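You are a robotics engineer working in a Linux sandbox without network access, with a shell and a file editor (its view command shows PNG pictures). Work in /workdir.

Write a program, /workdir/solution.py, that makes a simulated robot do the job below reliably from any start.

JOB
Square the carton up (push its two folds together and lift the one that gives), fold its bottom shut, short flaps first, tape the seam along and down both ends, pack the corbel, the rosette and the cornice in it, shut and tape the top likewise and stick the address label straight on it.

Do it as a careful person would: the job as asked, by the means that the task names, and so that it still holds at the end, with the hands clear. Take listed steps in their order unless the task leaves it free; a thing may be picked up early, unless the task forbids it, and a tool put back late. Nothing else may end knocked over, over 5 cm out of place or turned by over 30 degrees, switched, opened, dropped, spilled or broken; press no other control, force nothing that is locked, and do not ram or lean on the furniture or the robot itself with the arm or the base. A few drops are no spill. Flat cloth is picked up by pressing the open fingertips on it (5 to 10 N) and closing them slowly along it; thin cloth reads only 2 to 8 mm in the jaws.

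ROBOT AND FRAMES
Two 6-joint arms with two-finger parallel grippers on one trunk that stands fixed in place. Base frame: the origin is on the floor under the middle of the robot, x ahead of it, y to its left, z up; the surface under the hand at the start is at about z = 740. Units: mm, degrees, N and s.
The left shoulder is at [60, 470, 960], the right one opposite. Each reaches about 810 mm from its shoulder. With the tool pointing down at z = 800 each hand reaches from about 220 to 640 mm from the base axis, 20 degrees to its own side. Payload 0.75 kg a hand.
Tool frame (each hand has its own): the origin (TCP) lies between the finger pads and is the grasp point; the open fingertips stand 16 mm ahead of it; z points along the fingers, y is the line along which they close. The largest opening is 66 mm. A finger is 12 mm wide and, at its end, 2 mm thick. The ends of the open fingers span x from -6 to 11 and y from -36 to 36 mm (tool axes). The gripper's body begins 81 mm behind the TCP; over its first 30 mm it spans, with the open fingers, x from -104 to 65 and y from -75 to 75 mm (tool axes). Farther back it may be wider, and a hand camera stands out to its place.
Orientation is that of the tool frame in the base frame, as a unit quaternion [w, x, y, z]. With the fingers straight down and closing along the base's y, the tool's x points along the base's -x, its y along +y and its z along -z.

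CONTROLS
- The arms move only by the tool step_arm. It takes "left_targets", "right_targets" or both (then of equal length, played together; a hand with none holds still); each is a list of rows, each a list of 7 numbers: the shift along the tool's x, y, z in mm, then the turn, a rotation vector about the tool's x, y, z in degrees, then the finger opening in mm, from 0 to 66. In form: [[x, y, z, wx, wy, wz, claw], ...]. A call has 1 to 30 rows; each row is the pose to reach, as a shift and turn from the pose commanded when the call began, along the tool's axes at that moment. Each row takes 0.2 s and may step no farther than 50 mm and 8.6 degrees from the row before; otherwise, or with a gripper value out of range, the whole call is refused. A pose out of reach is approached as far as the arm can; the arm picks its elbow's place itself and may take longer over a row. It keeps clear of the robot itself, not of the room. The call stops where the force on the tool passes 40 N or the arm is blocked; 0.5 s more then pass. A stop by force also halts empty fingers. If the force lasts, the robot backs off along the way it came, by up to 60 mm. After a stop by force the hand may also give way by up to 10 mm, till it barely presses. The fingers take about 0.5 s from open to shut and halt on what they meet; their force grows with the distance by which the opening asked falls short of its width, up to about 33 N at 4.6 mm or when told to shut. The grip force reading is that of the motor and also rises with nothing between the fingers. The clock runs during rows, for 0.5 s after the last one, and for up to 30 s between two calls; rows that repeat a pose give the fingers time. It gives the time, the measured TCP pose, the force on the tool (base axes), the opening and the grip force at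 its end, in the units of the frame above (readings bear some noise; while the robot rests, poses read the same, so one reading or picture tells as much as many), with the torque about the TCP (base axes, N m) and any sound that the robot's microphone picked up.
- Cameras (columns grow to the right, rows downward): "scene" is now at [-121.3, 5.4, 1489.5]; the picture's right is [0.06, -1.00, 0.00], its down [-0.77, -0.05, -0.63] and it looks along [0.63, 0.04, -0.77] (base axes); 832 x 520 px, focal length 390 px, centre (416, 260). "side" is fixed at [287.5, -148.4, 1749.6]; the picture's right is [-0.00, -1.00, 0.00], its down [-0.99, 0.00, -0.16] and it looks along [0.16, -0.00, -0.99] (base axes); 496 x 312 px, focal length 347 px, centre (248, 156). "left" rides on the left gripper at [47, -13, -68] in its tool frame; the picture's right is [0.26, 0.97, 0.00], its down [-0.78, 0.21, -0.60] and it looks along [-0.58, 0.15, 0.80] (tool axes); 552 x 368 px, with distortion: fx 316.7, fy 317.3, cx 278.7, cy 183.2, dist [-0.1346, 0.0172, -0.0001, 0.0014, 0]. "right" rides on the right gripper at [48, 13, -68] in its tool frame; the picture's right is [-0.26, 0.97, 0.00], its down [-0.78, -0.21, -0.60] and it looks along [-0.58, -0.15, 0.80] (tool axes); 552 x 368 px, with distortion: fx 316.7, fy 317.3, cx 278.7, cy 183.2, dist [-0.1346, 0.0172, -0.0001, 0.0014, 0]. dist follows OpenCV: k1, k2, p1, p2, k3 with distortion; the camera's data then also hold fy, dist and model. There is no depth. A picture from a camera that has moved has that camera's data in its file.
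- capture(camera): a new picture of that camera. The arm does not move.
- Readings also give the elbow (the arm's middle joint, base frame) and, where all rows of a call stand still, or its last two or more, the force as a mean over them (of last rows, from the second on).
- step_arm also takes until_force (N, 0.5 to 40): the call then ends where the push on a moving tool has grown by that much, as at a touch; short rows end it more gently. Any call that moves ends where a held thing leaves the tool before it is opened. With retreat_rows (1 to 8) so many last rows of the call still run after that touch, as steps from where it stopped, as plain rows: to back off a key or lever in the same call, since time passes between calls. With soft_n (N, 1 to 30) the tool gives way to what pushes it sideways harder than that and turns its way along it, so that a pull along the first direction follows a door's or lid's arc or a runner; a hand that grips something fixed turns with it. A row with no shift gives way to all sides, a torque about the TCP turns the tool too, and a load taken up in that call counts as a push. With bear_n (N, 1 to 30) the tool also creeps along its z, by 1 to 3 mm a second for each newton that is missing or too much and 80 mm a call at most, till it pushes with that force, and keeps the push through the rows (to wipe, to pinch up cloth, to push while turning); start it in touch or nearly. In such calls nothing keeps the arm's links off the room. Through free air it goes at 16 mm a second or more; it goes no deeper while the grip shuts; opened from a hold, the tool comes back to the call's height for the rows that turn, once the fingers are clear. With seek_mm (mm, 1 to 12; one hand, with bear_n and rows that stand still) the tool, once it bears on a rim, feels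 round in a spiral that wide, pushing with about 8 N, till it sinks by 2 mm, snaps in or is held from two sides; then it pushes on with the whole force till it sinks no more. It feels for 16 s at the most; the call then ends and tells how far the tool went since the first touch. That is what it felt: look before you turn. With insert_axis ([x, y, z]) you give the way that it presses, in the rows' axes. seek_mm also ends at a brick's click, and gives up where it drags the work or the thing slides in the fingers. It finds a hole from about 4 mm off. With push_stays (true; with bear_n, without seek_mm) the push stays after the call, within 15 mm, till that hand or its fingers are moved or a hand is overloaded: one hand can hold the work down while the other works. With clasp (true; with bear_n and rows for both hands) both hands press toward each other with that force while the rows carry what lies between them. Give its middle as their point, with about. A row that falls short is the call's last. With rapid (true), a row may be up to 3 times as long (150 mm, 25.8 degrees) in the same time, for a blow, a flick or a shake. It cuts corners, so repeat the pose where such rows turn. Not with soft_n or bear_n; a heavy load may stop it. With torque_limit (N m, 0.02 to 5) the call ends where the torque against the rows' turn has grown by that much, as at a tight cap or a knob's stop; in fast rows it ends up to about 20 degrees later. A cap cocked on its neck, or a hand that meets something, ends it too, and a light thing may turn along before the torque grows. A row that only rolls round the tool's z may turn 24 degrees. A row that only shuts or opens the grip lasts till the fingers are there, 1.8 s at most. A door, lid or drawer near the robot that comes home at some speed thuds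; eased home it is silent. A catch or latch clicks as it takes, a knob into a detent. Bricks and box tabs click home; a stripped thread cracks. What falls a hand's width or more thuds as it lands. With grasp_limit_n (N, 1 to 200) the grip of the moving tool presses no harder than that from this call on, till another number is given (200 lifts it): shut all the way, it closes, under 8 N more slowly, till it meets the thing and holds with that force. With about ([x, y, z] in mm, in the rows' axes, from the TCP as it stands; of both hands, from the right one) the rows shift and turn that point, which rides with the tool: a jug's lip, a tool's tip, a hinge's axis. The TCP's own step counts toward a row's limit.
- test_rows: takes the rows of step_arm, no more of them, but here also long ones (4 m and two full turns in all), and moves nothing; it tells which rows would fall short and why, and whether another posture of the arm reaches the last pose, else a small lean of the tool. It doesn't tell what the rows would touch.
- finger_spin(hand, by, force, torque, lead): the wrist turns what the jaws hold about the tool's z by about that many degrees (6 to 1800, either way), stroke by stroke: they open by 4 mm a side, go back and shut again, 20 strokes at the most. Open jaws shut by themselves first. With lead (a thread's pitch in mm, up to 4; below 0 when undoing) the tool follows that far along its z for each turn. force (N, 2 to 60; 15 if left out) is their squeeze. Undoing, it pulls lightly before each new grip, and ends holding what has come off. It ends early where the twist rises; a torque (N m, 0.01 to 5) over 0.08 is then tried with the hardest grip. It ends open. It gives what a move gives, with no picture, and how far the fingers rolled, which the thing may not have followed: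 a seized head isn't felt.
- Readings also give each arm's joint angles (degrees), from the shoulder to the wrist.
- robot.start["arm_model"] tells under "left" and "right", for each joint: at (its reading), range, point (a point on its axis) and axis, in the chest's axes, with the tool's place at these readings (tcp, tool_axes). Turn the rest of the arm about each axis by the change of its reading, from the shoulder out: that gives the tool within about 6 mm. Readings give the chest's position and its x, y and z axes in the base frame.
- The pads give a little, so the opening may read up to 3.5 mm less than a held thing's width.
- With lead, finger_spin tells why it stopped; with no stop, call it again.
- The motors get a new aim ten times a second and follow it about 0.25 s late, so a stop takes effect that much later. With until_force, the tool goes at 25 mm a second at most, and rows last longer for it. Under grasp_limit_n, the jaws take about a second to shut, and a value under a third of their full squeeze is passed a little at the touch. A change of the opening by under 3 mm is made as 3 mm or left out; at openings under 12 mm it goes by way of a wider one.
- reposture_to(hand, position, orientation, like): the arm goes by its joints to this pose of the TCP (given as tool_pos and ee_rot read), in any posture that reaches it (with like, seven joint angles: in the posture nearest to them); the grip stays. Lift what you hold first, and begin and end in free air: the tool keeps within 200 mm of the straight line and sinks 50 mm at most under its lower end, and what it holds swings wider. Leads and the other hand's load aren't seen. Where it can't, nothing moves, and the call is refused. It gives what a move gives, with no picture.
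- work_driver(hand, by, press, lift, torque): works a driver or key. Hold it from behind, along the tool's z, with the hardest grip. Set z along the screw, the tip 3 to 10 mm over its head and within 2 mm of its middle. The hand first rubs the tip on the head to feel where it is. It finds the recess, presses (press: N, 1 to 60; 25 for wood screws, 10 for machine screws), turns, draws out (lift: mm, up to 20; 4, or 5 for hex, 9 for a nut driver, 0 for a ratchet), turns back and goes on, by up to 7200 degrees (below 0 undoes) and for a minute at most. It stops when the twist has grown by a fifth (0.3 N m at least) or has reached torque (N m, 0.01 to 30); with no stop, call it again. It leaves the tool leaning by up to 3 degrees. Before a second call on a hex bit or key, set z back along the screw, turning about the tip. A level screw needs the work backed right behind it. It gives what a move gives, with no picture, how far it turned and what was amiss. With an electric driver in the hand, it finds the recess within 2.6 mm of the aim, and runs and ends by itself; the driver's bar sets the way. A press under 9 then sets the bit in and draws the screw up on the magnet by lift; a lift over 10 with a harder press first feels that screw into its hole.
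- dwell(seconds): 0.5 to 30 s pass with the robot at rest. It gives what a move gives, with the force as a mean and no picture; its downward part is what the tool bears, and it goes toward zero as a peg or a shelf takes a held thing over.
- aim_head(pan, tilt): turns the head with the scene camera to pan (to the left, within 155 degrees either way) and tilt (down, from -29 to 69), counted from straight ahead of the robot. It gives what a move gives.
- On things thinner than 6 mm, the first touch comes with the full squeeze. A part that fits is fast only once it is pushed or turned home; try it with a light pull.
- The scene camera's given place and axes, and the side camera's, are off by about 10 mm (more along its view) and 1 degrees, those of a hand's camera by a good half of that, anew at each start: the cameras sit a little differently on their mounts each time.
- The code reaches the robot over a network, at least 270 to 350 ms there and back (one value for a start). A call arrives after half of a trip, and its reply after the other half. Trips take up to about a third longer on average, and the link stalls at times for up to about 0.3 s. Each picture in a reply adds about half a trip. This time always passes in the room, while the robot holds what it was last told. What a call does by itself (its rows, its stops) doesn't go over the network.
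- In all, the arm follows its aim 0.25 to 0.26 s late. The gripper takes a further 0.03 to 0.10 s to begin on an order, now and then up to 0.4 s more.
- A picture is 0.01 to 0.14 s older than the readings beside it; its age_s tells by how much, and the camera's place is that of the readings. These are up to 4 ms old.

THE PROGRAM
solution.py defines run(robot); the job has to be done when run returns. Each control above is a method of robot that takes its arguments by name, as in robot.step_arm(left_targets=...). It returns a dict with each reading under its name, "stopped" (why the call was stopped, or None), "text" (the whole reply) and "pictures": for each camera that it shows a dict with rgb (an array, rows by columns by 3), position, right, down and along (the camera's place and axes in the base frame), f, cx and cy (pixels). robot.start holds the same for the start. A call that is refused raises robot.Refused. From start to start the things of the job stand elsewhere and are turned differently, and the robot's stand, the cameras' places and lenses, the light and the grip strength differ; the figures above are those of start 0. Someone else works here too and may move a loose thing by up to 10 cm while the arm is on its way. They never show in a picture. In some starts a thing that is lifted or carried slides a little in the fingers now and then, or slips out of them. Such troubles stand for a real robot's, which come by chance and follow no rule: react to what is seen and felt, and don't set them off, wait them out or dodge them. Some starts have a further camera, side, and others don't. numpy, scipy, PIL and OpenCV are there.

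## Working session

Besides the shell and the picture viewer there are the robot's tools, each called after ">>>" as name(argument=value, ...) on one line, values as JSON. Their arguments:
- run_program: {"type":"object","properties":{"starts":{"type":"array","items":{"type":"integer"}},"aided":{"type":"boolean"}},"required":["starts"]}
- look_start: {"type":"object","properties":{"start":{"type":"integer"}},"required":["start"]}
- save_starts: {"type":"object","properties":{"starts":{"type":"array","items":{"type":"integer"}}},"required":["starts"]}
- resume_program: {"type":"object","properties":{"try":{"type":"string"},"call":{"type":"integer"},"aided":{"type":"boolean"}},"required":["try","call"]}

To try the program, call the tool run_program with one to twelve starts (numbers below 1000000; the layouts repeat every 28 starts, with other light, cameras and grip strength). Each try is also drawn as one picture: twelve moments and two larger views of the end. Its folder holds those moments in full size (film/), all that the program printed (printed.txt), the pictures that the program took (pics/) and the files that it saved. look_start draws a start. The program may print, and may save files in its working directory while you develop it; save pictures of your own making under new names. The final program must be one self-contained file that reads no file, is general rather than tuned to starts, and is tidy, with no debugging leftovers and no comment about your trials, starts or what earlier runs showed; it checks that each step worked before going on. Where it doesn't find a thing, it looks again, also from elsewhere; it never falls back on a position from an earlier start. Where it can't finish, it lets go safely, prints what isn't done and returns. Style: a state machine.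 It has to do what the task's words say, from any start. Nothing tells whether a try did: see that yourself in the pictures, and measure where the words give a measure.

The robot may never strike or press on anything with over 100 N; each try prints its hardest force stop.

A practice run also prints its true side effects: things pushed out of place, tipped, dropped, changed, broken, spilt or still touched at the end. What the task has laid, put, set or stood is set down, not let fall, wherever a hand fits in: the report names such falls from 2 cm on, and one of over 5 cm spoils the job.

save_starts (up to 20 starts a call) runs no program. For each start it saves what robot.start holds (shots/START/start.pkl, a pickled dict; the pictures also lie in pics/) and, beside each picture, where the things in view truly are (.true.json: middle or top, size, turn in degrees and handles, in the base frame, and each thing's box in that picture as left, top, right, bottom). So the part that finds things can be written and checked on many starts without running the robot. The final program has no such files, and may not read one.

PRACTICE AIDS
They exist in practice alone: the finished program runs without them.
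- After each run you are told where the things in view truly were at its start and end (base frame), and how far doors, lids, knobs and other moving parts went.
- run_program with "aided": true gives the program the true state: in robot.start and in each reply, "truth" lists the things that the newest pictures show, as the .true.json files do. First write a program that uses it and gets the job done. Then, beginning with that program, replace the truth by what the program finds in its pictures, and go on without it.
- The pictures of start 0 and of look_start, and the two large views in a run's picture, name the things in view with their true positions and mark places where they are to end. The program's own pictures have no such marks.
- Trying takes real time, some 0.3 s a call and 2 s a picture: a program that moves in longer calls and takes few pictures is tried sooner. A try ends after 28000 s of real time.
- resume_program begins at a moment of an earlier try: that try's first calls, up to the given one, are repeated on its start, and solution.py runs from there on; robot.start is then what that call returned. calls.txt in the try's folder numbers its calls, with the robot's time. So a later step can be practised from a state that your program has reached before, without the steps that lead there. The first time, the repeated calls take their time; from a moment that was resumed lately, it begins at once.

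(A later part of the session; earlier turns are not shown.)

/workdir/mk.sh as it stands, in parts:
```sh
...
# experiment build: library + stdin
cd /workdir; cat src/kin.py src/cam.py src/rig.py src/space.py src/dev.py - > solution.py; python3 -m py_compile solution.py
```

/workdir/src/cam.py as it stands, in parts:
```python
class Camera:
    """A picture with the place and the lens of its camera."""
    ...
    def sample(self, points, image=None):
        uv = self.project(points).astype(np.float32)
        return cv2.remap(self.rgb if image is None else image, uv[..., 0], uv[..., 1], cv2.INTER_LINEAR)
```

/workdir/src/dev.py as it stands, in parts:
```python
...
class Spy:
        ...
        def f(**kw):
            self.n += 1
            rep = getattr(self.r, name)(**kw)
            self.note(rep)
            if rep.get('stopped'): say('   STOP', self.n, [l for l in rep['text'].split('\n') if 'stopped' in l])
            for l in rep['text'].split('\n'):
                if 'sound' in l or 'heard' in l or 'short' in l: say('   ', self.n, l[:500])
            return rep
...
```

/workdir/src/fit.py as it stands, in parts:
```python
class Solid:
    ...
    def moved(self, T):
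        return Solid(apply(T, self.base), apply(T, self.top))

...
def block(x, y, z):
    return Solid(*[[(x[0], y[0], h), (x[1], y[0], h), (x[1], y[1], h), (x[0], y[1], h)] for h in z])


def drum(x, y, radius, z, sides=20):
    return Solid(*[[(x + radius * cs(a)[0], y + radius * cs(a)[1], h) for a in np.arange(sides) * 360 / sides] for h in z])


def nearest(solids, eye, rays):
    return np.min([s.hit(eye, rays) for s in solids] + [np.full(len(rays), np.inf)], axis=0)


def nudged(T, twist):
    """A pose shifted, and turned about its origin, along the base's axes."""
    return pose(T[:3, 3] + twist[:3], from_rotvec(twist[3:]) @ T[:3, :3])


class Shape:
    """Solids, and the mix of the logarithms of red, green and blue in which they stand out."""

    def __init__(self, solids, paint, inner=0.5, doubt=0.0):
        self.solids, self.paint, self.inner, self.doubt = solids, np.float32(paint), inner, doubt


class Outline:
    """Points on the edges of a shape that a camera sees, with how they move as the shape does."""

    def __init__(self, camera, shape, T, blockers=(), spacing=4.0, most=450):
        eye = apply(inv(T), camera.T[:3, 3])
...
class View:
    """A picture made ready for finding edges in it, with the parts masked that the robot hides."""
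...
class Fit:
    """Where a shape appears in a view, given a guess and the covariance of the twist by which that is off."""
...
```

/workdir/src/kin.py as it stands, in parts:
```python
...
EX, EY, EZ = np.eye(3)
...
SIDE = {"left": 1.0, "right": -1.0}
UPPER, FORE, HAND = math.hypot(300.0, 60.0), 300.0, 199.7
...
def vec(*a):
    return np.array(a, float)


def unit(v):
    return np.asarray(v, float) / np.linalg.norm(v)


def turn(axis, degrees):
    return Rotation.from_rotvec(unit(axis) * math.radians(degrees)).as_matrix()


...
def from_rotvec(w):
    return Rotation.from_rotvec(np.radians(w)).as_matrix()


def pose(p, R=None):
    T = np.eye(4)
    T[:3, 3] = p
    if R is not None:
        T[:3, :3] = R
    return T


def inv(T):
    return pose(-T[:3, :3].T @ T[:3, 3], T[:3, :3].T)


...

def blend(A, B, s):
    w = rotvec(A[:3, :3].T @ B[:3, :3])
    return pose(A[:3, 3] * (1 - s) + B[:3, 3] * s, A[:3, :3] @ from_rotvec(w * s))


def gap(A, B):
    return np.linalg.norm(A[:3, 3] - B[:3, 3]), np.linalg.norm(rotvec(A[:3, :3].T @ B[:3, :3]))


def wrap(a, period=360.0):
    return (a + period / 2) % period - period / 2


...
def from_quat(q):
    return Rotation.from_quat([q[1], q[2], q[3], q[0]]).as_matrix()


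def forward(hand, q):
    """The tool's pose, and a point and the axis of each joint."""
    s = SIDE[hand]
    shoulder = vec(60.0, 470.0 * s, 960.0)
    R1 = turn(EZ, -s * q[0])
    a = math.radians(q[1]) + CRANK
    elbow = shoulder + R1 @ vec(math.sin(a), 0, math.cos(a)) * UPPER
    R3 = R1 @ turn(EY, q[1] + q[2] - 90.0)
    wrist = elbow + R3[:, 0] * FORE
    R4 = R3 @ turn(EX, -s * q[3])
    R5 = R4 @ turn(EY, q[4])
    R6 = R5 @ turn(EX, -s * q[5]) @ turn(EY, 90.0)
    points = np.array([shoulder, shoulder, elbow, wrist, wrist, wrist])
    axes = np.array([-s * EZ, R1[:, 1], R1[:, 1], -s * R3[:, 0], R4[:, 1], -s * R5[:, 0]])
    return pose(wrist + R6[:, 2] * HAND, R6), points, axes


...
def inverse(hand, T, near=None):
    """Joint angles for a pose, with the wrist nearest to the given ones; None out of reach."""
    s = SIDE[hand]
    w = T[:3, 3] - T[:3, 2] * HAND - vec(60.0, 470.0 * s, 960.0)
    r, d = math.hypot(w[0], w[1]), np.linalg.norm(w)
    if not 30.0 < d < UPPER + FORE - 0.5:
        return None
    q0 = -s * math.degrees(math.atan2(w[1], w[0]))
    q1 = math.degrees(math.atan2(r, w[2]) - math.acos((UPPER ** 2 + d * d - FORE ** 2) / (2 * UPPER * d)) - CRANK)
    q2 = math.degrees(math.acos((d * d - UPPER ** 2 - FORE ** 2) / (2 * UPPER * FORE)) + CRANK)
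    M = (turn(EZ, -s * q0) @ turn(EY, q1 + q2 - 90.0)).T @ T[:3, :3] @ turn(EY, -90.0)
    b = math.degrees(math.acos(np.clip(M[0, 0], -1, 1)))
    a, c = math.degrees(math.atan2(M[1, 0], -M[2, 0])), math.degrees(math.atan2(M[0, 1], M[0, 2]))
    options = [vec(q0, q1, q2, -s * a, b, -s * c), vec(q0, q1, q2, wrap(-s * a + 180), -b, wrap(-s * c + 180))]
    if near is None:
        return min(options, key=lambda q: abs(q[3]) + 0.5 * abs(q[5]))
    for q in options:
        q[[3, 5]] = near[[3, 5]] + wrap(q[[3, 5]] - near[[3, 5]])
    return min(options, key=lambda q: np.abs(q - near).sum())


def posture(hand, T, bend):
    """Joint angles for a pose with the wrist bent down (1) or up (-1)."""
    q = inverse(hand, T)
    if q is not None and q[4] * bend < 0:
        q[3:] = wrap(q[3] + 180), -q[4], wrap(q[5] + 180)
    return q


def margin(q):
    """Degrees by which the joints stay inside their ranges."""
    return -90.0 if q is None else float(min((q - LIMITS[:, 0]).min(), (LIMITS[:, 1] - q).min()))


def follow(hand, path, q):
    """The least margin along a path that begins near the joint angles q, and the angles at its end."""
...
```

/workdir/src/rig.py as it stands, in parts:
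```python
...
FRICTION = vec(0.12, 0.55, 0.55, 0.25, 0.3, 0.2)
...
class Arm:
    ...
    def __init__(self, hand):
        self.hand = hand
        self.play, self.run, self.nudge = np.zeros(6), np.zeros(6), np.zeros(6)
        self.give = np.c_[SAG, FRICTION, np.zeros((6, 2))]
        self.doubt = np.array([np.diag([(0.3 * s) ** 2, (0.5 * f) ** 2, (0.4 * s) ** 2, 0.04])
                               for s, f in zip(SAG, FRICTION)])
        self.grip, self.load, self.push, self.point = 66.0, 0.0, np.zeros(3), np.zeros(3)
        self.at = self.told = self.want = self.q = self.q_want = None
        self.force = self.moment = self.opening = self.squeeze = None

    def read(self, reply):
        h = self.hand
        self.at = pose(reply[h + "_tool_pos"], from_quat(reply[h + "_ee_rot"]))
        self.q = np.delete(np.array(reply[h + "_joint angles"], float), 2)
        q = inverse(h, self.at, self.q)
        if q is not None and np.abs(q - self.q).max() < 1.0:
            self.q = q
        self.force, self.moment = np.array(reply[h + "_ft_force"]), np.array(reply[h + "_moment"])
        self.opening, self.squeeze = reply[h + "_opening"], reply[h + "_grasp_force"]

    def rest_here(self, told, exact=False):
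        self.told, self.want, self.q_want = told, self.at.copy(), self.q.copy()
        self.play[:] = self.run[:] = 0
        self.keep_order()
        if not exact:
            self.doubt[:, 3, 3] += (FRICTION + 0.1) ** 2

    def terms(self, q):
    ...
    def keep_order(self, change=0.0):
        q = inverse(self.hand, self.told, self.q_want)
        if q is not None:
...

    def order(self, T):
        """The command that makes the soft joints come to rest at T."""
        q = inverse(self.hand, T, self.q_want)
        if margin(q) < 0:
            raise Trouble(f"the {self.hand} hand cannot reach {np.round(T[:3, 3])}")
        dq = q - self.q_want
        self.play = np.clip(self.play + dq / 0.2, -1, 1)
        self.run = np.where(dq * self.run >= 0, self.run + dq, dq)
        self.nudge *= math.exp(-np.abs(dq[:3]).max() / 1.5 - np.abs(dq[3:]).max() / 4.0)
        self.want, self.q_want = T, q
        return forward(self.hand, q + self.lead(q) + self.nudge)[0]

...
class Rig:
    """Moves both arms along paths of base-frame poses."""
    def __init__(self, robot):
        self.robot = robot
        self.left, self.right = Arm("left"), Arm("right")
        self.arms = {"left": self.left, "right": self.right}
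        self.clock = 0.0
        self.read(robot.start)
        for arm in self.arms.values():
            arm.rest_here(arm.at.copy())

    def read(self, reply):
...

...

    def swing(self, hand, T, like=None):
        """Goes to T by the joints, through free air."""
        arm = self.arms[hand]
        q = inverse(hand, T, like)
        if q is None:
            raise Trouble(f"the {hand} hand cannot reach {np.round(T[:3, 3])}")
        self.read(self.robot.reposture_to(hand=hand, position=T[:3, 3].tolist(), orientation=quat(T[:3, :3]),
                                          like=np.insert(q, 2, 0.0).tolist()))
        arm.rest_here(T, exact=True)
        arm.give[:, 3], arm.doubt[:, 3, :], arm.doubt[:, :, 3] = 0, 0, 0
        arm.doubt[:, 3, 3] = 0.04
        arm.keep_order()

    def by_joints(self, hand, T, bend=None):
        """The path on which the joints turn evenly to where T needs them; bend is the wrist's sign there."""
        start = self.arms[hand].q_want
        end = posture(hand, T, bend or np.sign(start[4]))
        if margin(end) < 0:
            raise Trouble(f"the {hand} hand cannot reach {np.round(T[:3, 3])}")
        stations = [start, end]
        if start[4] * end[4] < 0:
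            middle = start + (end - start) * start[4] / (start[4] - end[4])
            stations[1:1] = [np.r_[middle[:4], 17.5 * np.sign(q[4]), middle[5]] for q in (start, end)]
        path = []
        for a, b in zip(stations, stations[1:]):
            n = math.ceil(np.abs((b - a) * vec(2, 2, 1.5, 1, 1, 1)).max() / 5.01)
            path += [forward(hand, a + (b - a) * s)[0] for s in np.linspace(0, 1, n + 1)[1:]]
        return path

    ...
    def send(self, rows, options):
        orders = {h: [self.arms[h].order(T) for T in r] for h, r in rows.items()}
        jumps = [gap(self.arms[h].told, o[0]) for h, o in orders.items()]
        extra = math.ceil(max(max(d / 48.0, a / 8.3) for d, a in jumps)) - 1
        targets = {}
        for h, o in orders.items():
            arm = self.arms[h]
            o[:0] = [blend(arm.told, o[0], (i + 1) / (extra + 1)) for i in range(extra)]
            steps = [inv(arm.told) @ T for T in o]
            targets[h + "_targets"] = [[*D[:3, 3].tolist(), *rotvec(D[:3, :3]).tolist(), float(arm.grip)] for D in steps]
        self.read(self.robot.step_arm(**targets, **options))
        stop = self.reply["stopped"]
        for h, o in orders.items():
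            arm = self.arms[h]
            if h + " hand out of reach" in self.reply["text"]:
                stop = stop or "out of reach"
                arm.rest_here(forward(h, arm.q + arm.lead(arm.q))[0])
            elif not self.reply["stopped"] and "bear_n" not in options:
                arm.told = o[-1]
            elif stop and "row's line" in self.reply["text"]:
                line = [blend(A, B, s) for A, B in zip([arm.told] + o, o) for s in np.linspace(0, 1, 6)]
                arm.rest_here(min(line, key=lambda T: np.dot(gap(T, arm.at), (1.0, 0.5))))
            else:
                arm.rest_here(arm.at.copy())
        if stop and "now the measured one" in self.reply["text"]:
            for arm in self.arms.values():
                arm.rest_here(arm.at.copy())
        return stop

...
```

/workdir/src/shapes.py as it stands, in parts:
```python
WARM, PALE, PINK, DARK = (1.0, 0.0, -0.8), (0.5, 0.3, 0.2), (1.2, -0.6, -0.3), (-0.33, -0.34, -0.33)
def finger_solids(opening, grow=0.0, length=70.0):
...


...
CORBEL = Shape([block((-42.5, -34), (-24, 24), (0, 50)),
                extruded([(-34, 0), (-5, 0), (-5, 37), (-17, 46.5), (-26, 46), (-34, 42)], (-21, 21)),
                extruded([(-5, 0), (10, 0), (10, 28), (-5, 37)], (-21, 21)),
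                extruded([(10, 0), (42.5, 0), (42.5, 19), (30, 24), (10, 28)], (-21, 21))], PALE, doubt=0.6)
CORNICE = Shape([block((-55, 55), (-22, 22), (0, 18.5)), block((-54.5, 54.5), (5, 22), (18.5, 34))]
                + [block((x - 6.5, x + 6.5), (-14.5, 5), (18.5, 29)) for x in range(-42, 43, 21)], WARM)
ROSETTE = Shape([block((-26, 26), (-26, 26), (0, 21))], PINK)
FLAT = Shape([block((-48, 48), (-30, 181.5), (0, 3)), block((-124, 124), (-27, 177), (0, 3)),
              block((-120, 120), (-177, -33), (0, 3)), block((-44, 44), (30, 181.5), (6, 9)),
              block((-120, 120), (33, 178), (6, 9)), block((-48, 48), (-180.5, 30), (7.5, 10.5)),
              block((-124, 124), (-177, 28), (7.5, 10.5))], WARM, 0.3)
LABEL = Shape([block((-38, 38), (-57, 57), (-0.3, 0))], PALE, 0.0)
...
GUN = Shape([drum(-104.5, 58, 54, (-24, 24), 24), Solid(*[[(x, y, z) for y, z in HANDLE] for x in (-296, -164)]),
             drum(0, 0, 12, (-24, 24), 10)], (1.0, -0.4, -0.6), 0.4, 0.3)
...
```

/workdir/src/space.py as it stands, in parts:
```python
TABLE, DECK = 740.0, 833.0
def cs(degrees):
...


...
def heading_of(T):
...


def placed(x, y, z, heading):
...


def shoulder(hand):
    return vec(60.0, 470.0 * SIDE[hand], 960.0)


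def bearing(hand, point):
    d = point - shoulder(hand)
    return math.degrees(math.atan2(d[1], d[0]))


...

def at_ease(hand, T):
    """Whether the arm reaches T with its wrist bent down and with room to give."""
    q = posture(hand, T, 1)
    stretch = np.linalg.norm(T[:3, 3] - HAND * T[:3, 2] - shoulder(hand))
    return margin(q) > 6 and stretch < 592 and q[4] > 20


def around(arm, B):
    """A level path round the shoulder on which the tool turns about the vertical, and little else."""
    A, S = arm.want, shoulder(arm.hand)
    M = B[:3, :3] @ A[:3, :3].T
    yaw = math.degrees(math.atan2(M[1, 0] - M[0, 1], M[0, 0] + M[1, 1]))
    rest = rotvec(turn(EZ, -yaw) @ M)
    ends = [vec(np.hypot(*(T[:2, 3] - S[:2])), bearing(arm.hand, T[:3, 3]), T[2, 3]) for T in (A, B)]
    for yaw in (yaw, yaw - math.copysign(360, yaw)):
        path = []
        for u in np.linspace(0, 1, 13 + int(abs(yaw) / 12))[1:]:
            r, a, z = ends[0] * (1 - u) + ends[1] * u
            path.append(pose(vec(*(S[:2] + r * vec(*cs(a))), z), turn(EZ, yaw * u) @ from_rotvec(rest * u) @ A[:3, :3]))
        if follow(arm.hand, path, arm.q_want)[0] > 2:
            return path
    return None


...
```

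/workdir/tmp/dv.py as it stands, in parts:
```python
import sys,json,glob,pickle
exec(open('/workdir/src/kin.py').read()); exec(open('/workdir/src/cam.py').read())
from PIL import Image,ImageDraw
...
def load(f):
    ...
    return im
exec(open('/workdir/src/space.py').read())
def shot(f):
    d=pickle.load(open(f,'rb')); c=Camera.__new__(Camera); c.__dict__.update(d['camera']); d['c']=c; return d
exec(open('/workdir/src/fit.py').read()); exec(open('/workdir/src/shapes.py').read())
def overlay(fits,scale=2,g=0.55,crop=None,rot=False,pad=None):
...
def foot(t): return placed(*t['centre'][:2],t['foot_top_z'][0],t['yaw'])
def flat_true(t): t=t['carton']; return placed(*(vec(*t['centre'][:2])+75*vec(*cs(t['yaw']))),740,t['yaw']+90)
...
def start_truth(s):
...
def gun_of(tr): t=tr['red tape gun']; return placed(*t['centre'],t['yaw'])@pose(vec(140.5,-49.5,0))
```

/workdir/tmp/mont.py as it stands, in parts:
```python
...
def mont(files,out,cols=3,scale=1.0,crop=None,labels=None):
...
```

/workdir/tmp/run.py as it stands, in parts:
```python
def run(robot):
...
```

```bash
cd /workdir && cp -r src tmp/src_049 && python3 - <<'E'
import re
s=open('src/fit.py').read()
nud='''def nudged(T, twist):
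    """A pose shifted, and turned about its origin, along the base's axes."""
    return pose(T[:3, 3] + twist[:3], from_rotvec(twist[3:]) @ T[:3, :3])


'''
s=s.replace(nud,'')
s=s.replace('''    """Solids, and the mix of the logarithms of red, green and blue in which they stand out."""

    def __init__(self, solids, paint, inner=0.5, doubt=0.0):
        self.solids, self.paint, self.inner, self.doubt = solids, np.float32(paint), inner, doubt''','''    """Solids, and the mix of the logarithms of red, green and blue in which they stand out.

    inner weighs the edges inside the outline, doubt those on it where the colours step the wrong way.
    """

    def __init__(self, solids, paint, inner=0.5, doubt=0.0):
        self.solids, self.paint, self.inner, self.doubt = solids, np.float32(paint), inner, doubt

    def at(self, T):
        return [s.moved(T) for s in self.solids]''')
s=s.replace('''def nearest(solids''','''def rod(a, b, radius):
    z = unit(b - a)
    x = unit(np.cross(z, (0.01, 0.02, 1.0)))
    return drum(0, 0, radius, (-radius / 2, np.linalg.norm(b - a) + radius / 2), 6).moved(pose(a, np.c_[x, np.cross(z, x), z]))


def nearest(solids''')
open('src/fit.py','w').write(s)
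s=open('src/kin.py').read()
s=s.replace('def blend(',nud+'def blend(')
s=s.replace('''def forward(hand, q):''','''def shoulder(hand):
    return vec(60.0, 470.0 * SIDE[hand], 960.0)


def forward(hand, q):''')
s=s.replace('''    shoulder = vec(60.0, 470.0 * s, 960.0)
''','''    root = shoulder(hand)
''').replace("elbow = shoulder +","elbow = root +").replace("[shoulder, shoulder, elbow","[root, root, elbow").replace("- vec(60.0, 470.0 * s, 960.0)","- shoulder(hand)")
open('src/kin.py','w').write(s)
s=open('src/rig.py').read()
s=s.replace('''        self.at = self.told = self.want''','''        self.bias = np.zeros(6)
        self.reading = self.at = self.told = self.want''')
s=s.replace('''        self.at = pose(reply[h + "_tool_pos"], from_quat(reply[h + "_ee_rot"]))
''','''        self.reading = pose(reply[h + "_tool_pos"], from_quat(reply[h + "_ee_rot"]))
        self.at = nudged(self.reading, self.bias)
''').replace("q = inverse(h, self.at, self.q)","q = inverse(h, self.reading, self.q)")
s=s.replace('''    def rest_here(self, told, exact=False):
        self.told, self.want, self.q_want = told, self.at.copy(), self.q.copy()
        self.play[:] = self.run[:] = 0
        self.keep_order()
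        if not exact:
            self.doubt[:, 3, 3] += (FRICTION + 0.1) ** 2
''','''    def correct(self, bias):
        """Takes a new estimate of the twist from the read pose of the tool to its true one."""
        self.want, self.at, self.bias = nudged(self.as_read(self.want), bias), nudged(self.reading, bias), bias

    def as_read(self, T):
        return nudged(T, -self.bias)

    def rest_here(self, told=None):
        self.told, self.want, self.q_want = self.reading if told is None else told, self.at, self.q.copy()
        self.play[:] = self.run[:] = 0
        self.keep_order()
        self.doubt[:, 3, 3] += (FRICTION + 0.1) ** 2
''')
s=s.replace("q = inverse(self.hand, T, self.q_want)\n        if margin","q = inverse(self.hand, self.as_read(T), self.q_want)\n        if margin")
s=s.replace("arm.rest_here(arm.at.copy())","arm.rest_here()")
a=s.index("    def swing("); b=s.index("    def by_joints(")
s=s[:a]+s[b:]
s=s.replace('''        start = self.arms[hand].q_want
        end = posture(hand, T,''','''        arm = self.arms[hand]
        start = arm.q_want
        end = posture(hand, arm.as_read(T),''').replace("path += [forward(hand, a + (b - a) * s)[0] for","path += [nudged(forward(hand, a + (b - a) * s)[0], arm.bias) for")
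s=s.replace("gap(T, arm.at), (1.0, 0.5)","gap(T, arm.reading), (1.0, 0.5)")
open('src/rig.py','w').write(s)
s=open('src/space.py').read()
s=s.replace('''def shoulder(hand):
    return vec(60.0, 470.0 * SIDE[hand], 960.0)


''','')
s=s.replace('''def at_ease(hand, T):
    """Whether the arm reaches T with its wrist bent down and with room to give."""
    q = posture(hand, T, 1)
    stretch = np.linalg.norm(T[:3, 3] - HAND * T[:3, 2] - shoulder(hand))
    return margin(q) > 6 and stretch < 592 and q[4] > 20
''','''def at_ease(arm, T):
    """Whether the arm reaches T with its wrist bent down and with room to give."""
    if max(np.linalg.norm(A[:3, 3] - HAND * A[:3, 2] - shoulder(arm.hand)) for A in (T, arm.as_read(T))) > 592:
        return False
    q = posture(arm.hand, arm.as_read(T), 1)
    return margin(q) > 6 and q[4] > 20
''').replace("follow(arm.hand, path, arm.q_want)","follow(arm.hand, map(arm.as_read, path), arm.q_want)")
open('src/space.py','w').write(s)
s=open('src/shapes.py').read()
s=s[:s.index('ITEMS =')]+'''ITEMS = {"corbel": CORBEL, "rosette": ROSETTE, "cornice": CORNICE}
ROBOT_DECK = block((-130, 190), (-700, 700), (790, DECK - 1))
UPRIGHT, SHUT = (0, 0, 0, 0), (90, 90, 90, 90)


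def carton(upper, lower, skew=0.0):
    """The opened carton about its middle. For each end, the angles of its flaps at -s, +s, +n and -n."""
    solids = []
    for k, (heading, out, wide, high) in enumerate(((180, 105, 75, 44), (0, 105, 75, 44), (90, 75, 105, 48), (-90, 75, 105, 48))):
        wall = pose(out * vec(*cs(heading), 0), turn(EZ, heading))
        solids.append(block((-1.5, 1.5), (-wide - 1.5, wide + 1.5), (-high, high)).moved(wall))
        for end, angle in ((1, upper[k]), (-1, lower[k])):
            flap = block((-1.5, 1.5), (3 - wide, wide - 3), (0, 76 * end))
            solids.append(flap.moved(wall @ pose(end * high * EZ, turn(EY, -end * angle))))
    shear = np.eye(4)
    shear[:2, 1] = cs(skew)[::-1]
    return Shape([s.moved(shear) for s in solids], WARM, 0.5, 0.3)


def arm_solids(arm):
    joints = forward(arm.hand, arm.q)[1]
    hand = [block((-28, 28), (-82, 82), (-142, -75)), block((-112, 0), (-32, 32), (-156, -92)),
            block((0, 72), (-35, 35), (-106, -52)), block((-42, 42), (-45, 45), (-240, -135))]
    return [rod(joints[0] - 130 * EZ, joints[0], 70), rod(joints[0], joints[2], 75), rod(joints[2], joints[3], 55)] \\
        + [s.moved(arm.at) for s in hand + finger_solids(arm.opening, 4.0, 95.0)]
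'''
open('src/shapes.py','w').write(s)
E
cat > src/eyes.py <<'E'


# How each thing's colour differs from the table's: mean and spread of brightness, red over green, green over blue.
TINTS = {"carton": [((0.35, 0.2, 0.33), (0.5, 0.1, 0.13))], "corbel": [((0.85, -0.05, 0.0), (0.3, 0.13, 0.16))],
         "rosette": [((0.6, 0.24, 0.04), (0.35, 0.09, 0.13))], "cornice": [((0.3, 0.2, 0.72), (0.55, 0.13, 0.2))],
         "gun": [((-0.35, 1.0, 0.23), (0.6, 0.25, 0.2)), ((-0.05, 0.46, 0.95), (0.6, 0.15, 0.25))],
         "label": [((0.85, 0.03, 0.08), (0.35, 0.15, 0.16))]}


def lever(d):
    """Turns a twist about one point into the same motion about a point that lies d from it."""
    A = np.eye(6)
    A[:3, 3:] = np.radians(np.cross(np.eye(3), d)).T
    return A


def along(R):
    return np.kron(np.eye(2), R)


def lying(shift, angle, height=0.7):
    """The covariance of a thing that lies level."""
    return np.diag(vec(shift, shift, height, 0.3, 0.3, angle) ** 2)


class Chart:
    """A level of the work area as a view shows it from above, in colours that count from the table's."""

    STEP = 4.0

    def __init__(self, view, z, blockers):
        self.xs, self.ys = np.arange(-40.0, 800.0, self.STEP), np.arange(-720.0, 300.0, self.STEP)
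        self.points = np.stack([*np.meshgrid(self.xs, self.ys, indexing="ij"), np.full((len(self.xs), len(self.ys)), z)], -1)
        camera, eye = view.camera, view.camera.T[:3, 3]
        rays = self.points.reshape(-1, 3) - eye
        clear = (nearest(blockers, eye, rays) > 1) & (rays @ camera.T[:3, 2] > 0.5 * np.linalg.norm(rays, axis=1))
        self.seen = (camera.sample(self.points, view.free) > 0.5) & clear.reshape(self.points.shape[:2])
        tints = camera.sample(self.points, view.log) @ np.float32([[1 / 3, 1, 0], [1 / 3, -1, 1], [1 / 3, 0, -1]])
        x, y = self.points[..., 0], self.points[..., 1]
        table = tints[self.seen & (x > 300) & (x < 660) & (y > -250)]
        table = table[table[:, 2] <= np.median(table[:, 2])] if len(table) > 50 else tints.reshape(-1, 3)
        self.tints = tints - np.median(table, axis=0)

    def likeness(self, name):
        return np.max([np.exp(-0.3 * (((self.tints - m) / s) ** 2).sum(-1)) for m, s in TINTS[name]], axis=0)

    def places(self, name, shape, headings, count=3):
        """Where, and how turned, the shape's plan covers the thing's colour best, with none of it around."""
        like = np.float32((self.likeness(name) - 0.3) * self.seen)
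        corners = np.vstack([s.corners for s in shape.solids])[:, :2]
        half = int(np.linalg.norm(corners, axis=1).max() / self.STEP) + 6
        scores = []
        for heading in headings:
            plan = np.zeros((2 * half + 1,) * 2, np.uint8)
            for s in shape.at(placed(0, 0, 0, heading)):
                cv2.fillConvexPoly(plan, cv2.convexHull(np.int32(np.rint(s.corners[:, 1::-1] / self.STEP)) + half), 1)
            ring = cv2.dilate(plan, np.ones((11, 11), np.uint8)) - cv2.dilate(plan, np.ones((3, 3), np.uint8))
            inside, around_it = [cv2.filter2D(image, -1, np.float32(k / k.sum()), borderType=cv2.BORDER_CONSTANT)
                                 for image, k in ((like, plan), (np.maximum(like, 0), ring))]
            scores.append(inside - 0.8 * around_it)
        best, turned = np.max(scores, axis=0), np.argmax(scores, axis=0)
        for _ in range(count):
            i, j = np.unravel_index(np.argmax(best), best.shape)
            if best[i, j] > 0.03:
                yield self.xs[i], self.ys[j], headings[turned[i, j]], float(best[i, j])
            best[max(i - 10, 0):i + 11, max(j - 10, 0):j + 11] = -1


class Eyes:
    """One Kalman filter for where the things are and for how far the cameras and hands are off."""

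    SLOTS = ("scene", "left", "right", "glance", "carton", "corbel", "rosette", "cornice", "gun", "label")

    def __init__(self, rig):
        self.rig, self.places, self.shapes, self.mounts, self.view = rig, {}, {}, {}, None
        self.slot = {name: slice(6 * i, 6 * i + 6) for i, name in enumerate(self.SLOTS)}
        self.errors = {name: np.zeros(6) for name in self.SLOTS[:4]}
        self.P = np.eye(6 * len(self.SLOTS))
        self.reset("scene", np.diag(vec(9, 9, 14, 0.8, 0.8, 0.8) ** 2))
        for hand in SIDE:
            self.reset(hand, np.diag(vec(3, 3, 3.5, 3, 3, 3) ** 2))

    def reset(self, name, covariance):
        k = self.slot[name]
        self.P[k], self.P[:, k] = 0, 0
        self.P[k, k] = covariance

    def expect(self, name, T, covariance, shape=None):
        self.places[name], self.shapes[name] = T, shape or self.shapes[name]
        self.reset(name, covariance)

    def forget(self, name):
        self.places.pop(name, None)

    def relax(self, hand):
        """Drops the part of a hand's correction that holds only near its last look."""
        self.rig.arms[hand].correct(self.errors[hand])

    def calibrate(self, hand, camera):
        """Finds where a hand's camera sits from how it sees the open fingers."""
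        arm = self.rig.arms[hand]
        camera.T = inv(arm.reading) @ camera.T
        eye = pose(camera.T[:3, 3])
        fingers = Shape([s.moved(inv(eye)) for s in finger_solids(arm.opening)], DARK, 0.0)
        fit = Fit(View(camera), fingers, eye, np.diag(vec(5, 4, 6, 0.4, 0.4, 0.4) ** 2))
        self.mounts[hand] = eye @ inv(fit.T) @ camera.T
        return fit.quality > 0.7

    def glance(self, source):
        """Takes a picture and masks the robot in it."""
        camera, arms = self.rig.look(source), self.rig.arms
        hiding = [s for hand, arm in arms.items() if hand != source for s in arm_solids(arm)]
        self.source, self.errors["glance"] = source, np.zeros(6)
        self.reset("glance", np.diag((vec(2, 2, 2.3, 0.45, 0.45, 0.35) * (1.0 if source in arms else 0.2)) ** 2))
        if source in arms:
            self.relax(source)
            camera.T = arms[source].at @ self.mounts[source]
            hiding += [s.moved(arms[source].at) for s in finger_solids(arms[source].opening, 1.5, 85.0)]
        self.mounted = camera.T
        self.place_camera(camera)
        self.view = View(camera, hiding)

    def place_camera(self, camera):
        error = self.errors[self.source] + self.errors["glance"]
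        if self.source in SIDE:
            arm = self.rig.arms[self.source]
            arm.correct(error)
            camera.T = arm.at @ self.mounts[self.source]
        else:
            camera.T = self.mounted @ nudged(np.eye(4), error)

    def sensitivity(self, name):
        """How the twist by which a thing appears off depends on each error."""
        H, p = np.zeros((6, len(self.P))), self.places[name][:3, 3]
        if self.source in SIDE:
            A = lever(p - self.rig.arms[self.source].at[:3, 3])
        else:
            A = lever(p - self.view.camera.T[:3, 3]) @ along(self.view.camera.T[:3, :3])
        H[:, self.slot[name]], H[:, self.slot[self.source]], H[:, self.slot["glance"]] = np.eye(6), -A, -A
        return H

    def blockers(self, but=None):
        return [ROBOT_DECK] + [s for name, T in self.places.items() if name != but for s in self.shapes[name].at(T)]

    def fit(self, name):
        H = self.sensitivity(name)
        spread = H @ self.P @ H.T + np.diag(vec(1, 1, 1, 0.3, 0.3, 0.5) ** 2)
        return Fit(self.view, self.shapes[name], self.places[name], spread, self.blockers(name))

    def take(self, name, fit):
        H, noise = self.sensitivity(name), np.diag(vec(0.8, 0.8, 0.8, 0.4, 0.4, 0.5) ** 2)
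        gain = self.P @ H.T @ np.linalg.inv(np.eye(6) + fit.known @ (H @ self.P @ H.T + noise))
        change = gain @ (fit.known + np.linalg.inv(fit.spread)) @ fit.twist
        self.P -= gain @ fit.known @ H @ self.P
        self.P = (self.P + self.P.T) / 2
        for key in self.errors:
            self.errors[key] = self.errors[key] + change[self.slot[key]]
        for key in self.places:
            self.places[key] = nudged(self.places[key], change[self.slot[key]])
        self.place_camera(self.view.camera)

    def spot(self, name, quality=0.5):
        """Whether the last picture shows a thing about where it is expected; its place is then refined."""
        fit = self.fit(name)
        found = fit.quality > quality and fit.count > 14
        if found:
            self.take(name, fit)
        return found

    def look(self, source, *names):
        self.glance(source)
        return [name for name in names if name in self.places and self.spot(name)]

    def search(self, name, shape, foot, headings, turns=(0,), quality=0.5):
        """Looks for a thing all over the last picture, with its origin at the height foot."""
        self.forget(name)
        top = foot + 0.75 * max(s.corners[:, 2].max() for s in shape.solids)
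        blockers, fits = self.blockers(), []
        for x, y, heading, score in Chart(self.view, top, blockers).places(name, shape, headings):
            for extra in turns:
                fit = Fit(self.view, shape, placed(x, y, foot, heading + extra), lying(7, 7, 8), blockers, 1000)
                fits.append((fit.score + score, fit))
            if max(f.quality for _, f in fits) > 0.7:
                break
        if fits:
            fit = max(fits, key=lambda f: f[0])[1]
            eye, p = self.view.camera.T[:3, 3], fit.T[:3, 3]
            p = eye + (p - eye) * (foot - eye[2]) / (p[2] - eye[2])
            self.expect(name, placed(*p, heading_of(fit.T)), lying(8, 5), shape)
            if self.spot(name, quality):
                return True
        self.forget(name)
        return False
E
cd tmp; sed -i "s#^exec(open('/workdir/src/fit.py').read()); exec(open('/workdir/src/shapes.py').read())#for _f in ('rig','fit','shapes','eyes'): exec(open(f'/workdir/src/{_f}.py').read())#" dv.py
cat > t.py <<'E'
from dv import *
import time
class FR:
    def __init__(s,st): s.start=st
tot=0; ims=[]
for s in range(28):
    st=pickle.load(open(f'../shots/{s}/start.pkl','rb')); rig=Rig(FR(st)); rig.look=lambda c:Camera(st['pictures'][c]); E=Eyes(rig); tr=start_truth(s)
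    t0=time.process_time(); E.glance('scene'); o=f'{s:2d}'
    for nm,S,z,hs,tu in (('carton',FLAT,TABLE,range(-45,50,5),(0,)),('gun',GUN,769,range(0,360,10),(0,)),('cornice',CORNICE,TABLE,range(0,180,12),(0,180)),('rosette',ROSETTE,TABLE,range(0,90,15),(0,)),('corbel',CORBEL,TABLE,range(0,180,12),(0,180)),('label',LABEL,815,range(-135,-40,10),(0,))):
        if not E.search(nm,S,z,hs,tu): o+=f' {nm[:4]} --';
    for nm,T in E.places.items():
        try: X={'carton':lambda:flat_true(tr),'gun':lambda:gun_of(tr),'label':lambda:placed(*tr['address label']['centre'],tr['address label']['yaw'])}.get(nm,lambda:foot(tr[nm]))()
        except KeyError: o+=f' {nm[:4]} ?'; continue
        d=T[:2,3]-X[:2,3]; o+=f" {nm[:4]} {d[0]:.0f},{d[1]:.0f},{wrap(heading_of(T)-heading_of(X),90 if nm=='rosette' else 360):.0f}"
    print(o,round(time.process_time()-t0,1))
    if s in (0,7,17,19):
        v=E.view; im=v.camera.rgb.copy(); im[v.free<.5,1]+=60; ims.append(Image.fromarray(im))
mont(ims,'m1.png',2,1,labels=['']*4)
E
rm -f m1.png; OMP_NUM_THREADS=1 python3 t.py
```

```text
 0 corn -- labe -- cart -1,-8,0 gun -3,-7,-0 rose -2,-7,-0 corb -2,-8,1 5.0
 1 cart -- gun ? corn -2,6,-1 rose -0,7,-1 corb -2,8,-1 labe 55,287,-6 2.6
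 2 cart 1,10,1 gun 6,12,1 corn -6,13,2 rose -5,11,-0 corb -5,9,1 labe 19,238,-0 2.7
 3 cart 2,-9,-1 gun -8,-10,-2 corn 9,-7,-2 rose 7,-9,-2 corb 7,-4,-1 labe -5,-11,-2 2.8
 4 cart 11,8,-0 gun ? corn 9,10,0 rose 8,9,1 corb 99,-360,152 labe 9,12,-0 2.7
 5 labe -- cart ? gun 9,24,1 corn 3,23,3 rose -3,19,1 corb 134,-79,86 2.8
 6 cart 3,-2,0 gun ? corn 2,-1,1 rose 2,-2,-1 corb 2,-2,0 labe -2,-2,-2 3.0
 7 cart -8,-5,-1 gun ? corn -4,-6,0 rose -1,-5,-2 corb -4,-3,-2 labe -17,-7,-2 3.1
 8 labe -- cart 8,-25,-1 gun ? corn 8,-26,0 rose 8,-26,-1 corb 7,-24,-0 2.8
 9 cart -1,-18,-1 gun ? corn 1,-19,-0 rose 2,-18,-1 corb 2,-17,-1 labe 32,277,-12 2.9
10 cart -3,4,1 gun -1,7,0 corn -7,6,1 rose -7,5,2 corb -6,5,0 labe -7,8,0 2.5
11 corn -- cart 25,10,0 gun ? rose 27,11,-1 corb 25,11,1 labe 24,9,0 2.8
12 rose -- corb -- cart 0,7,0 gun -1,9,-0 corn 0,7,-0 labe -5,8,-0 2.6
13 cart 16,-11,1 gun ? corn 15,-9,0 rose 12,-11,1 corb 12,-12,-1 labe 13,-9,-1 2.6
14 cart 27,-14,0 gun 28,-14,-1 corn 22,-15,-1 rose 23,-13,0 corb 22,-13,1 labe 70,156,2 3.5
15 cart ? gun 36,2,0 corn 34,3,-0 rose 30,2,1 corb 32,3,0 labe 32,3,0 2.9
16 cart 4,8,-0 gun -1,7,-1 corn 8,6,180 rose 10,8,-1 corb 10,8,-0 labe -4,9,-2 3.5
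17 corb -- cart -7,4,-1 gun -16,2,-2 corn 0,4,-2 rose -1,7,-1 labe 18,300,-4 3.0
18 corn -- labe -- cart -15,-11,-1 gun ? rose -10,-13,-1 corb -9,-9,-1 2.5
19 cart 14,12,1 gun 13,13,-0 corn 12,16,1 rose 13,14,0 corb 9,13,-0 labe 19,293,-4 2.5
20 labe -- cart ? gun ? corn 8,9,-0 rose 7,8,-0 corb 7,8,0 2.5
21 cart ? gun 18,-10,0 corn 11,-8,0 rose 12,-10,1 corb 13,-10,0 labe 10,-6,-1 2.9
22 corn -- labe -- cart 23,-12,-1 gun ? rose 29,-12,-2 corb 27,-12,-0 3.0
23 cart -20,2,0 gun ? corn -26,2,-1 rose -23,1,-1 corb -21,3,-0 labe 39,283,-3 2.9
24 cart 13,-11,-0 gun ? corn 14,-10,0 rose 13,-9,1 corb 17,-8,1 labe 81,271,-6 2.8
25 cart ? gun -8,4,0 corn -10,4,0 rose -11,4,2 corb -10,3,0 labe -12,4,-0 3.2
26 corn -- rose -- cart 11,-21,-1 gun 5,-22,-1 corb 15,-18,0 labe 91,257,-7 3.1
27 cart -23,-4,-0 gun -28,-5,-1 corn -26,-6,-1 rose -22,-4,-3 corb -18,-2,-1 labe 15,310,4 2.6
```

View /workdir/tmp/m1.png

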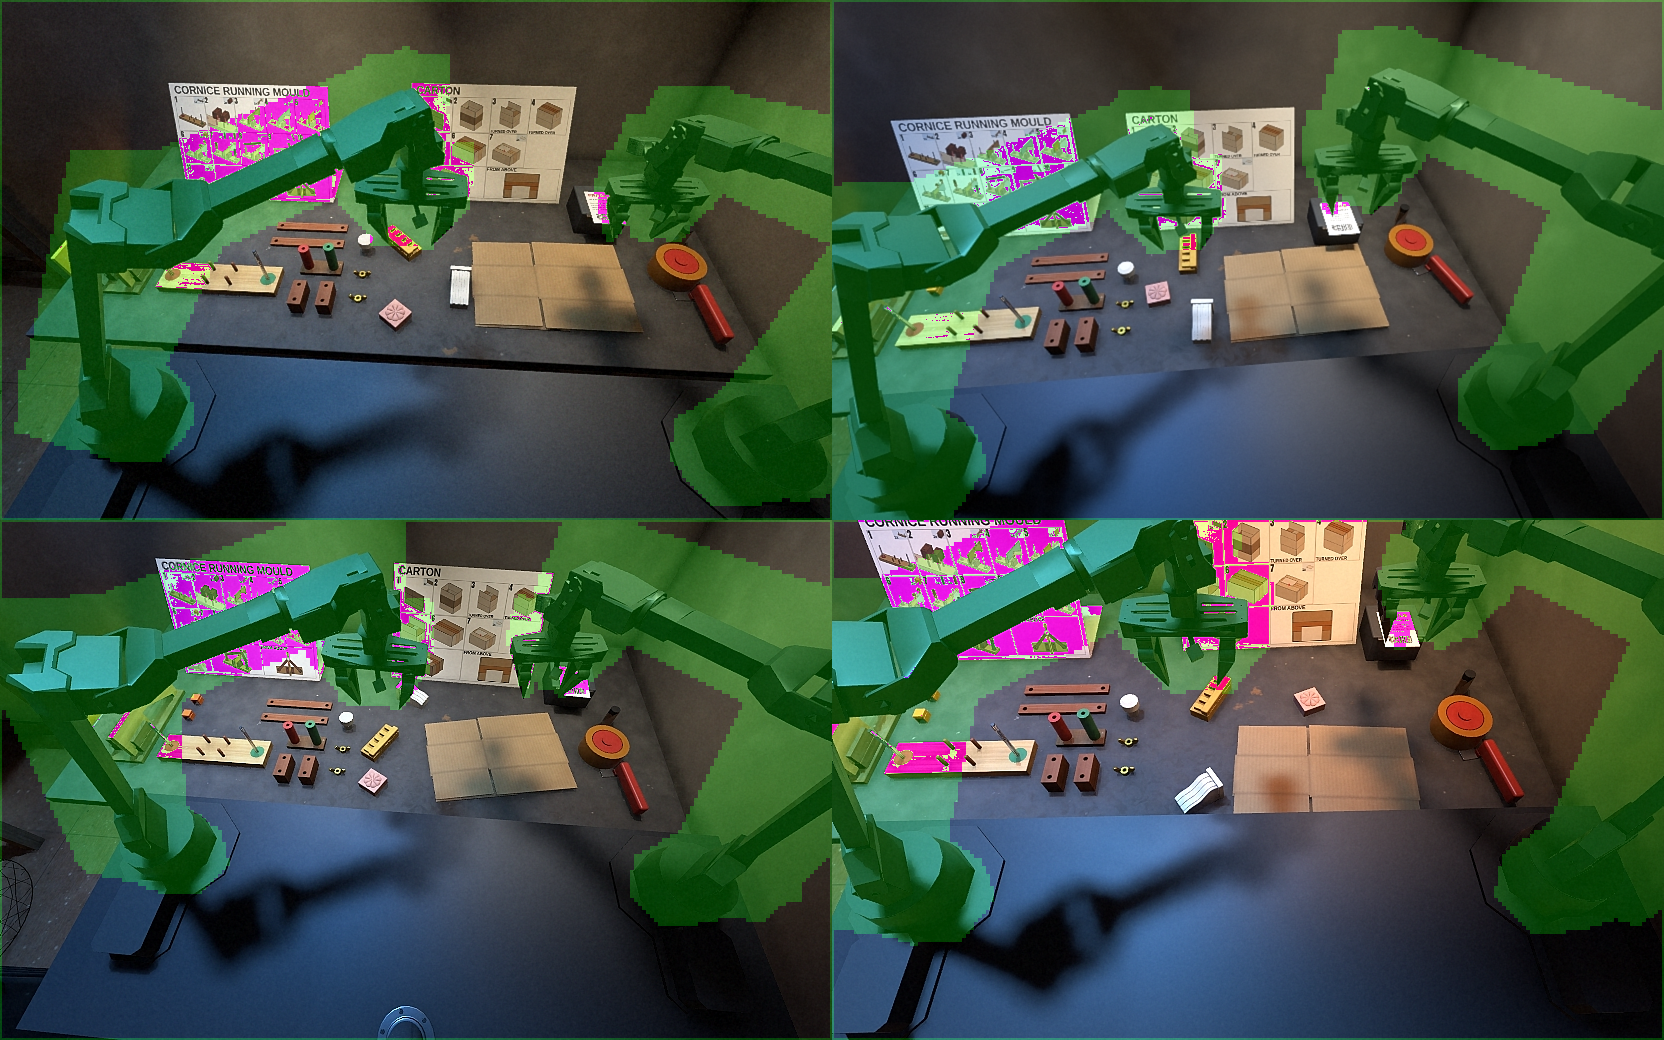

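```bash
cd /workdir/tmp; cat > t4.py <<'E'
from dv import *
class FR:
    def __init__(s,st): s.start=st
_pl=Chart.places
def pl(self,*a,**k):
    r=list(_pl(self,*a,**k)); print('   ',a[0],[(int(x),int(y),h,round(s,2)) for x,y,h,s in r],end=''); return r
Chart.places=pl
_f=Eyes.fit
def ff(self,n): f=_f(self,n); print(' q',round(f.quality,2),round(f.count)); return f
Eyes.fit=ff
for s in (1,2,4,5,12,16,17):
    st=pickle.load(open(f'../shots/{s}/start.pkl','rb')); rig=Rig(FR(st)); rig.look=lambda c:Camera(st['pictures'][c]); E=Eyes(rig); tr=start_truth(s)
    E.glance('scene'); print(s)
    for nm,S,z,hs,tu in (('carton',FLAT,TABLE,range(-45,50,5),(0,)),('gun',GUN,769,range(0,360,10),(0,)),('cornice',CORNICE,TABLE,range(0,180,12),(0,180)),('rosette',ROSETTE,TABLE,range(0,90,15),(0,)),('corbel',CORBEL,TABLE,range(0,180,12),(0,180)),('label',LABEL,815,range(-135,-40,10),(0,))):
        E.search(nm,S,z,hs,tu)
E
OMP_NUM_THREADS=1 python3 t4.py
```

```text
1
    carton [(668, -152, 0, 0.24), (712, -152, 0, 0.23), (688, -108, 15, 0.23)] q 0.25 24
    gun [(636, -556, 0, 0.26), (496, -616, 280, 0.18), (624, -512, 10, 0.16)] q 0.75 58
    cornice [(604, 32, 24, 0.27), (536, -348, 0, 0.23), (568, -304, 84, 0.17)] q 0.84 40
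    rosette [(404, 160, 60, 0.52)] q 0.85 30
    corbel [(468, 32, 108, 0.44), (596, 220, 132, 0.1), (460, 76, 84, 0.07)] q 0.76 44
    label [(740, -60, -115, 0.27), (784, -60, -55, 0.13), (444, 28, -125, 0.11)] q 0.51 22
2
    carton [(420, -208, -5, 0.56), (424, -164, -5, 0.42), (424, -252, 0, 0.4)] q 0.86 122
    gun [(524, -560, 350, 0.4), (340, -404, 170, 0.29), (392, -592, 280, 0.29)] q 0.76 58
    cornice [(592, -32, 108, 0.39), (580, 12, 108, 0.16), (452, -352, 168, 0.15)] q 0.81 37
    rosette [(432, 48, 0, 0.59)] q 0.9 30
    corbel [(240, 124, 72, 0.32), (692, -148, 0, 0.08), (468, 268, 96, 0.06)] q 0.73 24
    label [(740, -140, -95, 0.3), (756, -96, -125, 0.26), (660, -148, -85, 0.19)] q 0.57 26
4
    carton [(320, -236, -5, 0.42), (364, -244, 10, 0.38), (320, -280, 0, 0.34)] q 0.91 79
    gun [(548, -612, 0, 0.35), (548, -568, 10, 0.25), (356, -484, 170, 0.24)] q 0.8 44
    cornice [(460, 92, 84, 0.4), (748, -164, 84, 0.15), (464, 136, 84, 0.12)] q 0.87 57
    rosette [(268, 104, 0, 0.24)] q 0.95 35
    corbel [(656, -444, 0, 0.22), (596, -64, 24, 0.15), (700, -444, 0, 0.14)] q 0.55 18
    label [(744, -240, -105, 0.26), (760, -196, -125, 0.22), (624, -436, -95, 0.18)] q 0.93 25
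5
    carton [(328, -116, 15, 0.35), (372, -112, 25, 0.33), (376, -156, 30, 0.28)] q 0.93 117
    gun [(528, -520, 0, 0.35), (332, -388, 170, 0.26), (388, -580, 280, 0.25)] q 0.76 62
    cornice [(560, -172, 120, 0.27), (428, -200, 96, 0.06), (592, -216, 132, 0.06)] q 0.85 56
    rosette [(324, 140, 45, 0.49), (372, 52, 15, 0.03)] q 0.89 31
    corbel [(772, -104, 96, 0.42), (672, -104, 168, 0.33), (716, -112, 168, 0.3)] q 0.51 21
    label [(740, -100, -95, 0.54), (696, -96, -95, 0.37), (648, -104, -85, 0.3)] q 0.32 11
12
    carton [(340, -220, 5, 0.47), (340, -176, 5, 0.36), (384, -212, 20, 0.33)] q 0.93 98
    gun [(544, -560, 0, 0.36), (364, -600, 260, 0.21), (552, -464, 50, 0.2)] q 0.78 57
    cornice [(272, 80, 108, 0.31), (420, -236, 96, 0.09), (284, 36, 108, 0.09)] q 0.83 50
    rosette []    corbel [(548, -132, 24, 0.2), (636, -376, 96, 0.11), (592, -124, 0, 0.06)] q 0.64 11
    label [(584, -356, -95, 0.35), (628, -356, -85, 0.15), (524, -104, -75, 0.15)] q 0.95 43
16
    carton [(372, -232, 15, 0.46), (380, -276, 15, 0.36), (416, -232, 35, 0.35)] q 0.89 120
    gun [(528, -540, 0, 0.36), (344, -392, 160, 0.26), (312, -444, 190, 0.25)] q 0.75 54
    cornice [(556, -28, 144, 0.21), (744, -164, 96, 0.19), (464, -324, 96, 0.19)] q 0.7 26
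    rosette [(480, 168, 0, 0.59)] q 0.81 24
    corbel [(404, 76, 132, 0.39), (640, -376, 168, 0.25), (688, -400, 72, 0.19)] q 0.73 34
    label [(616, -372, -105, 0.51), (700, -76, -105, 0.31), (740, -228, -95, 0.3)] q 0.89 35
17
    carton [(404, -180, 10, 0.45), (448, -184, -5, 0.34), (404, -224, 10, 0.31)] q 0.93 146
    gun [(532, -512, 0, 0.42), (540, -468, 10, 0.29), (392, -564, 280, 0.28)] q 0.76 61
    cornice [(416, 132, 144, 0.24), (472, -304, 12, 0.08), (496, -260, 96, 0.07)] q 0.86 49
    rosette [(296, 140, 45, 0.47)] q 0.91 27
    corbel [(576, 60, 72, 0.19), (680, -48, 156, 0.16), (760, -32, 48, 0.16)] q 0.66 11
    label [(652, -76, -105, 0.34), (696, -60, -55, 0.25), (740, -52, -135, 0.17)] q 0.54 20
```

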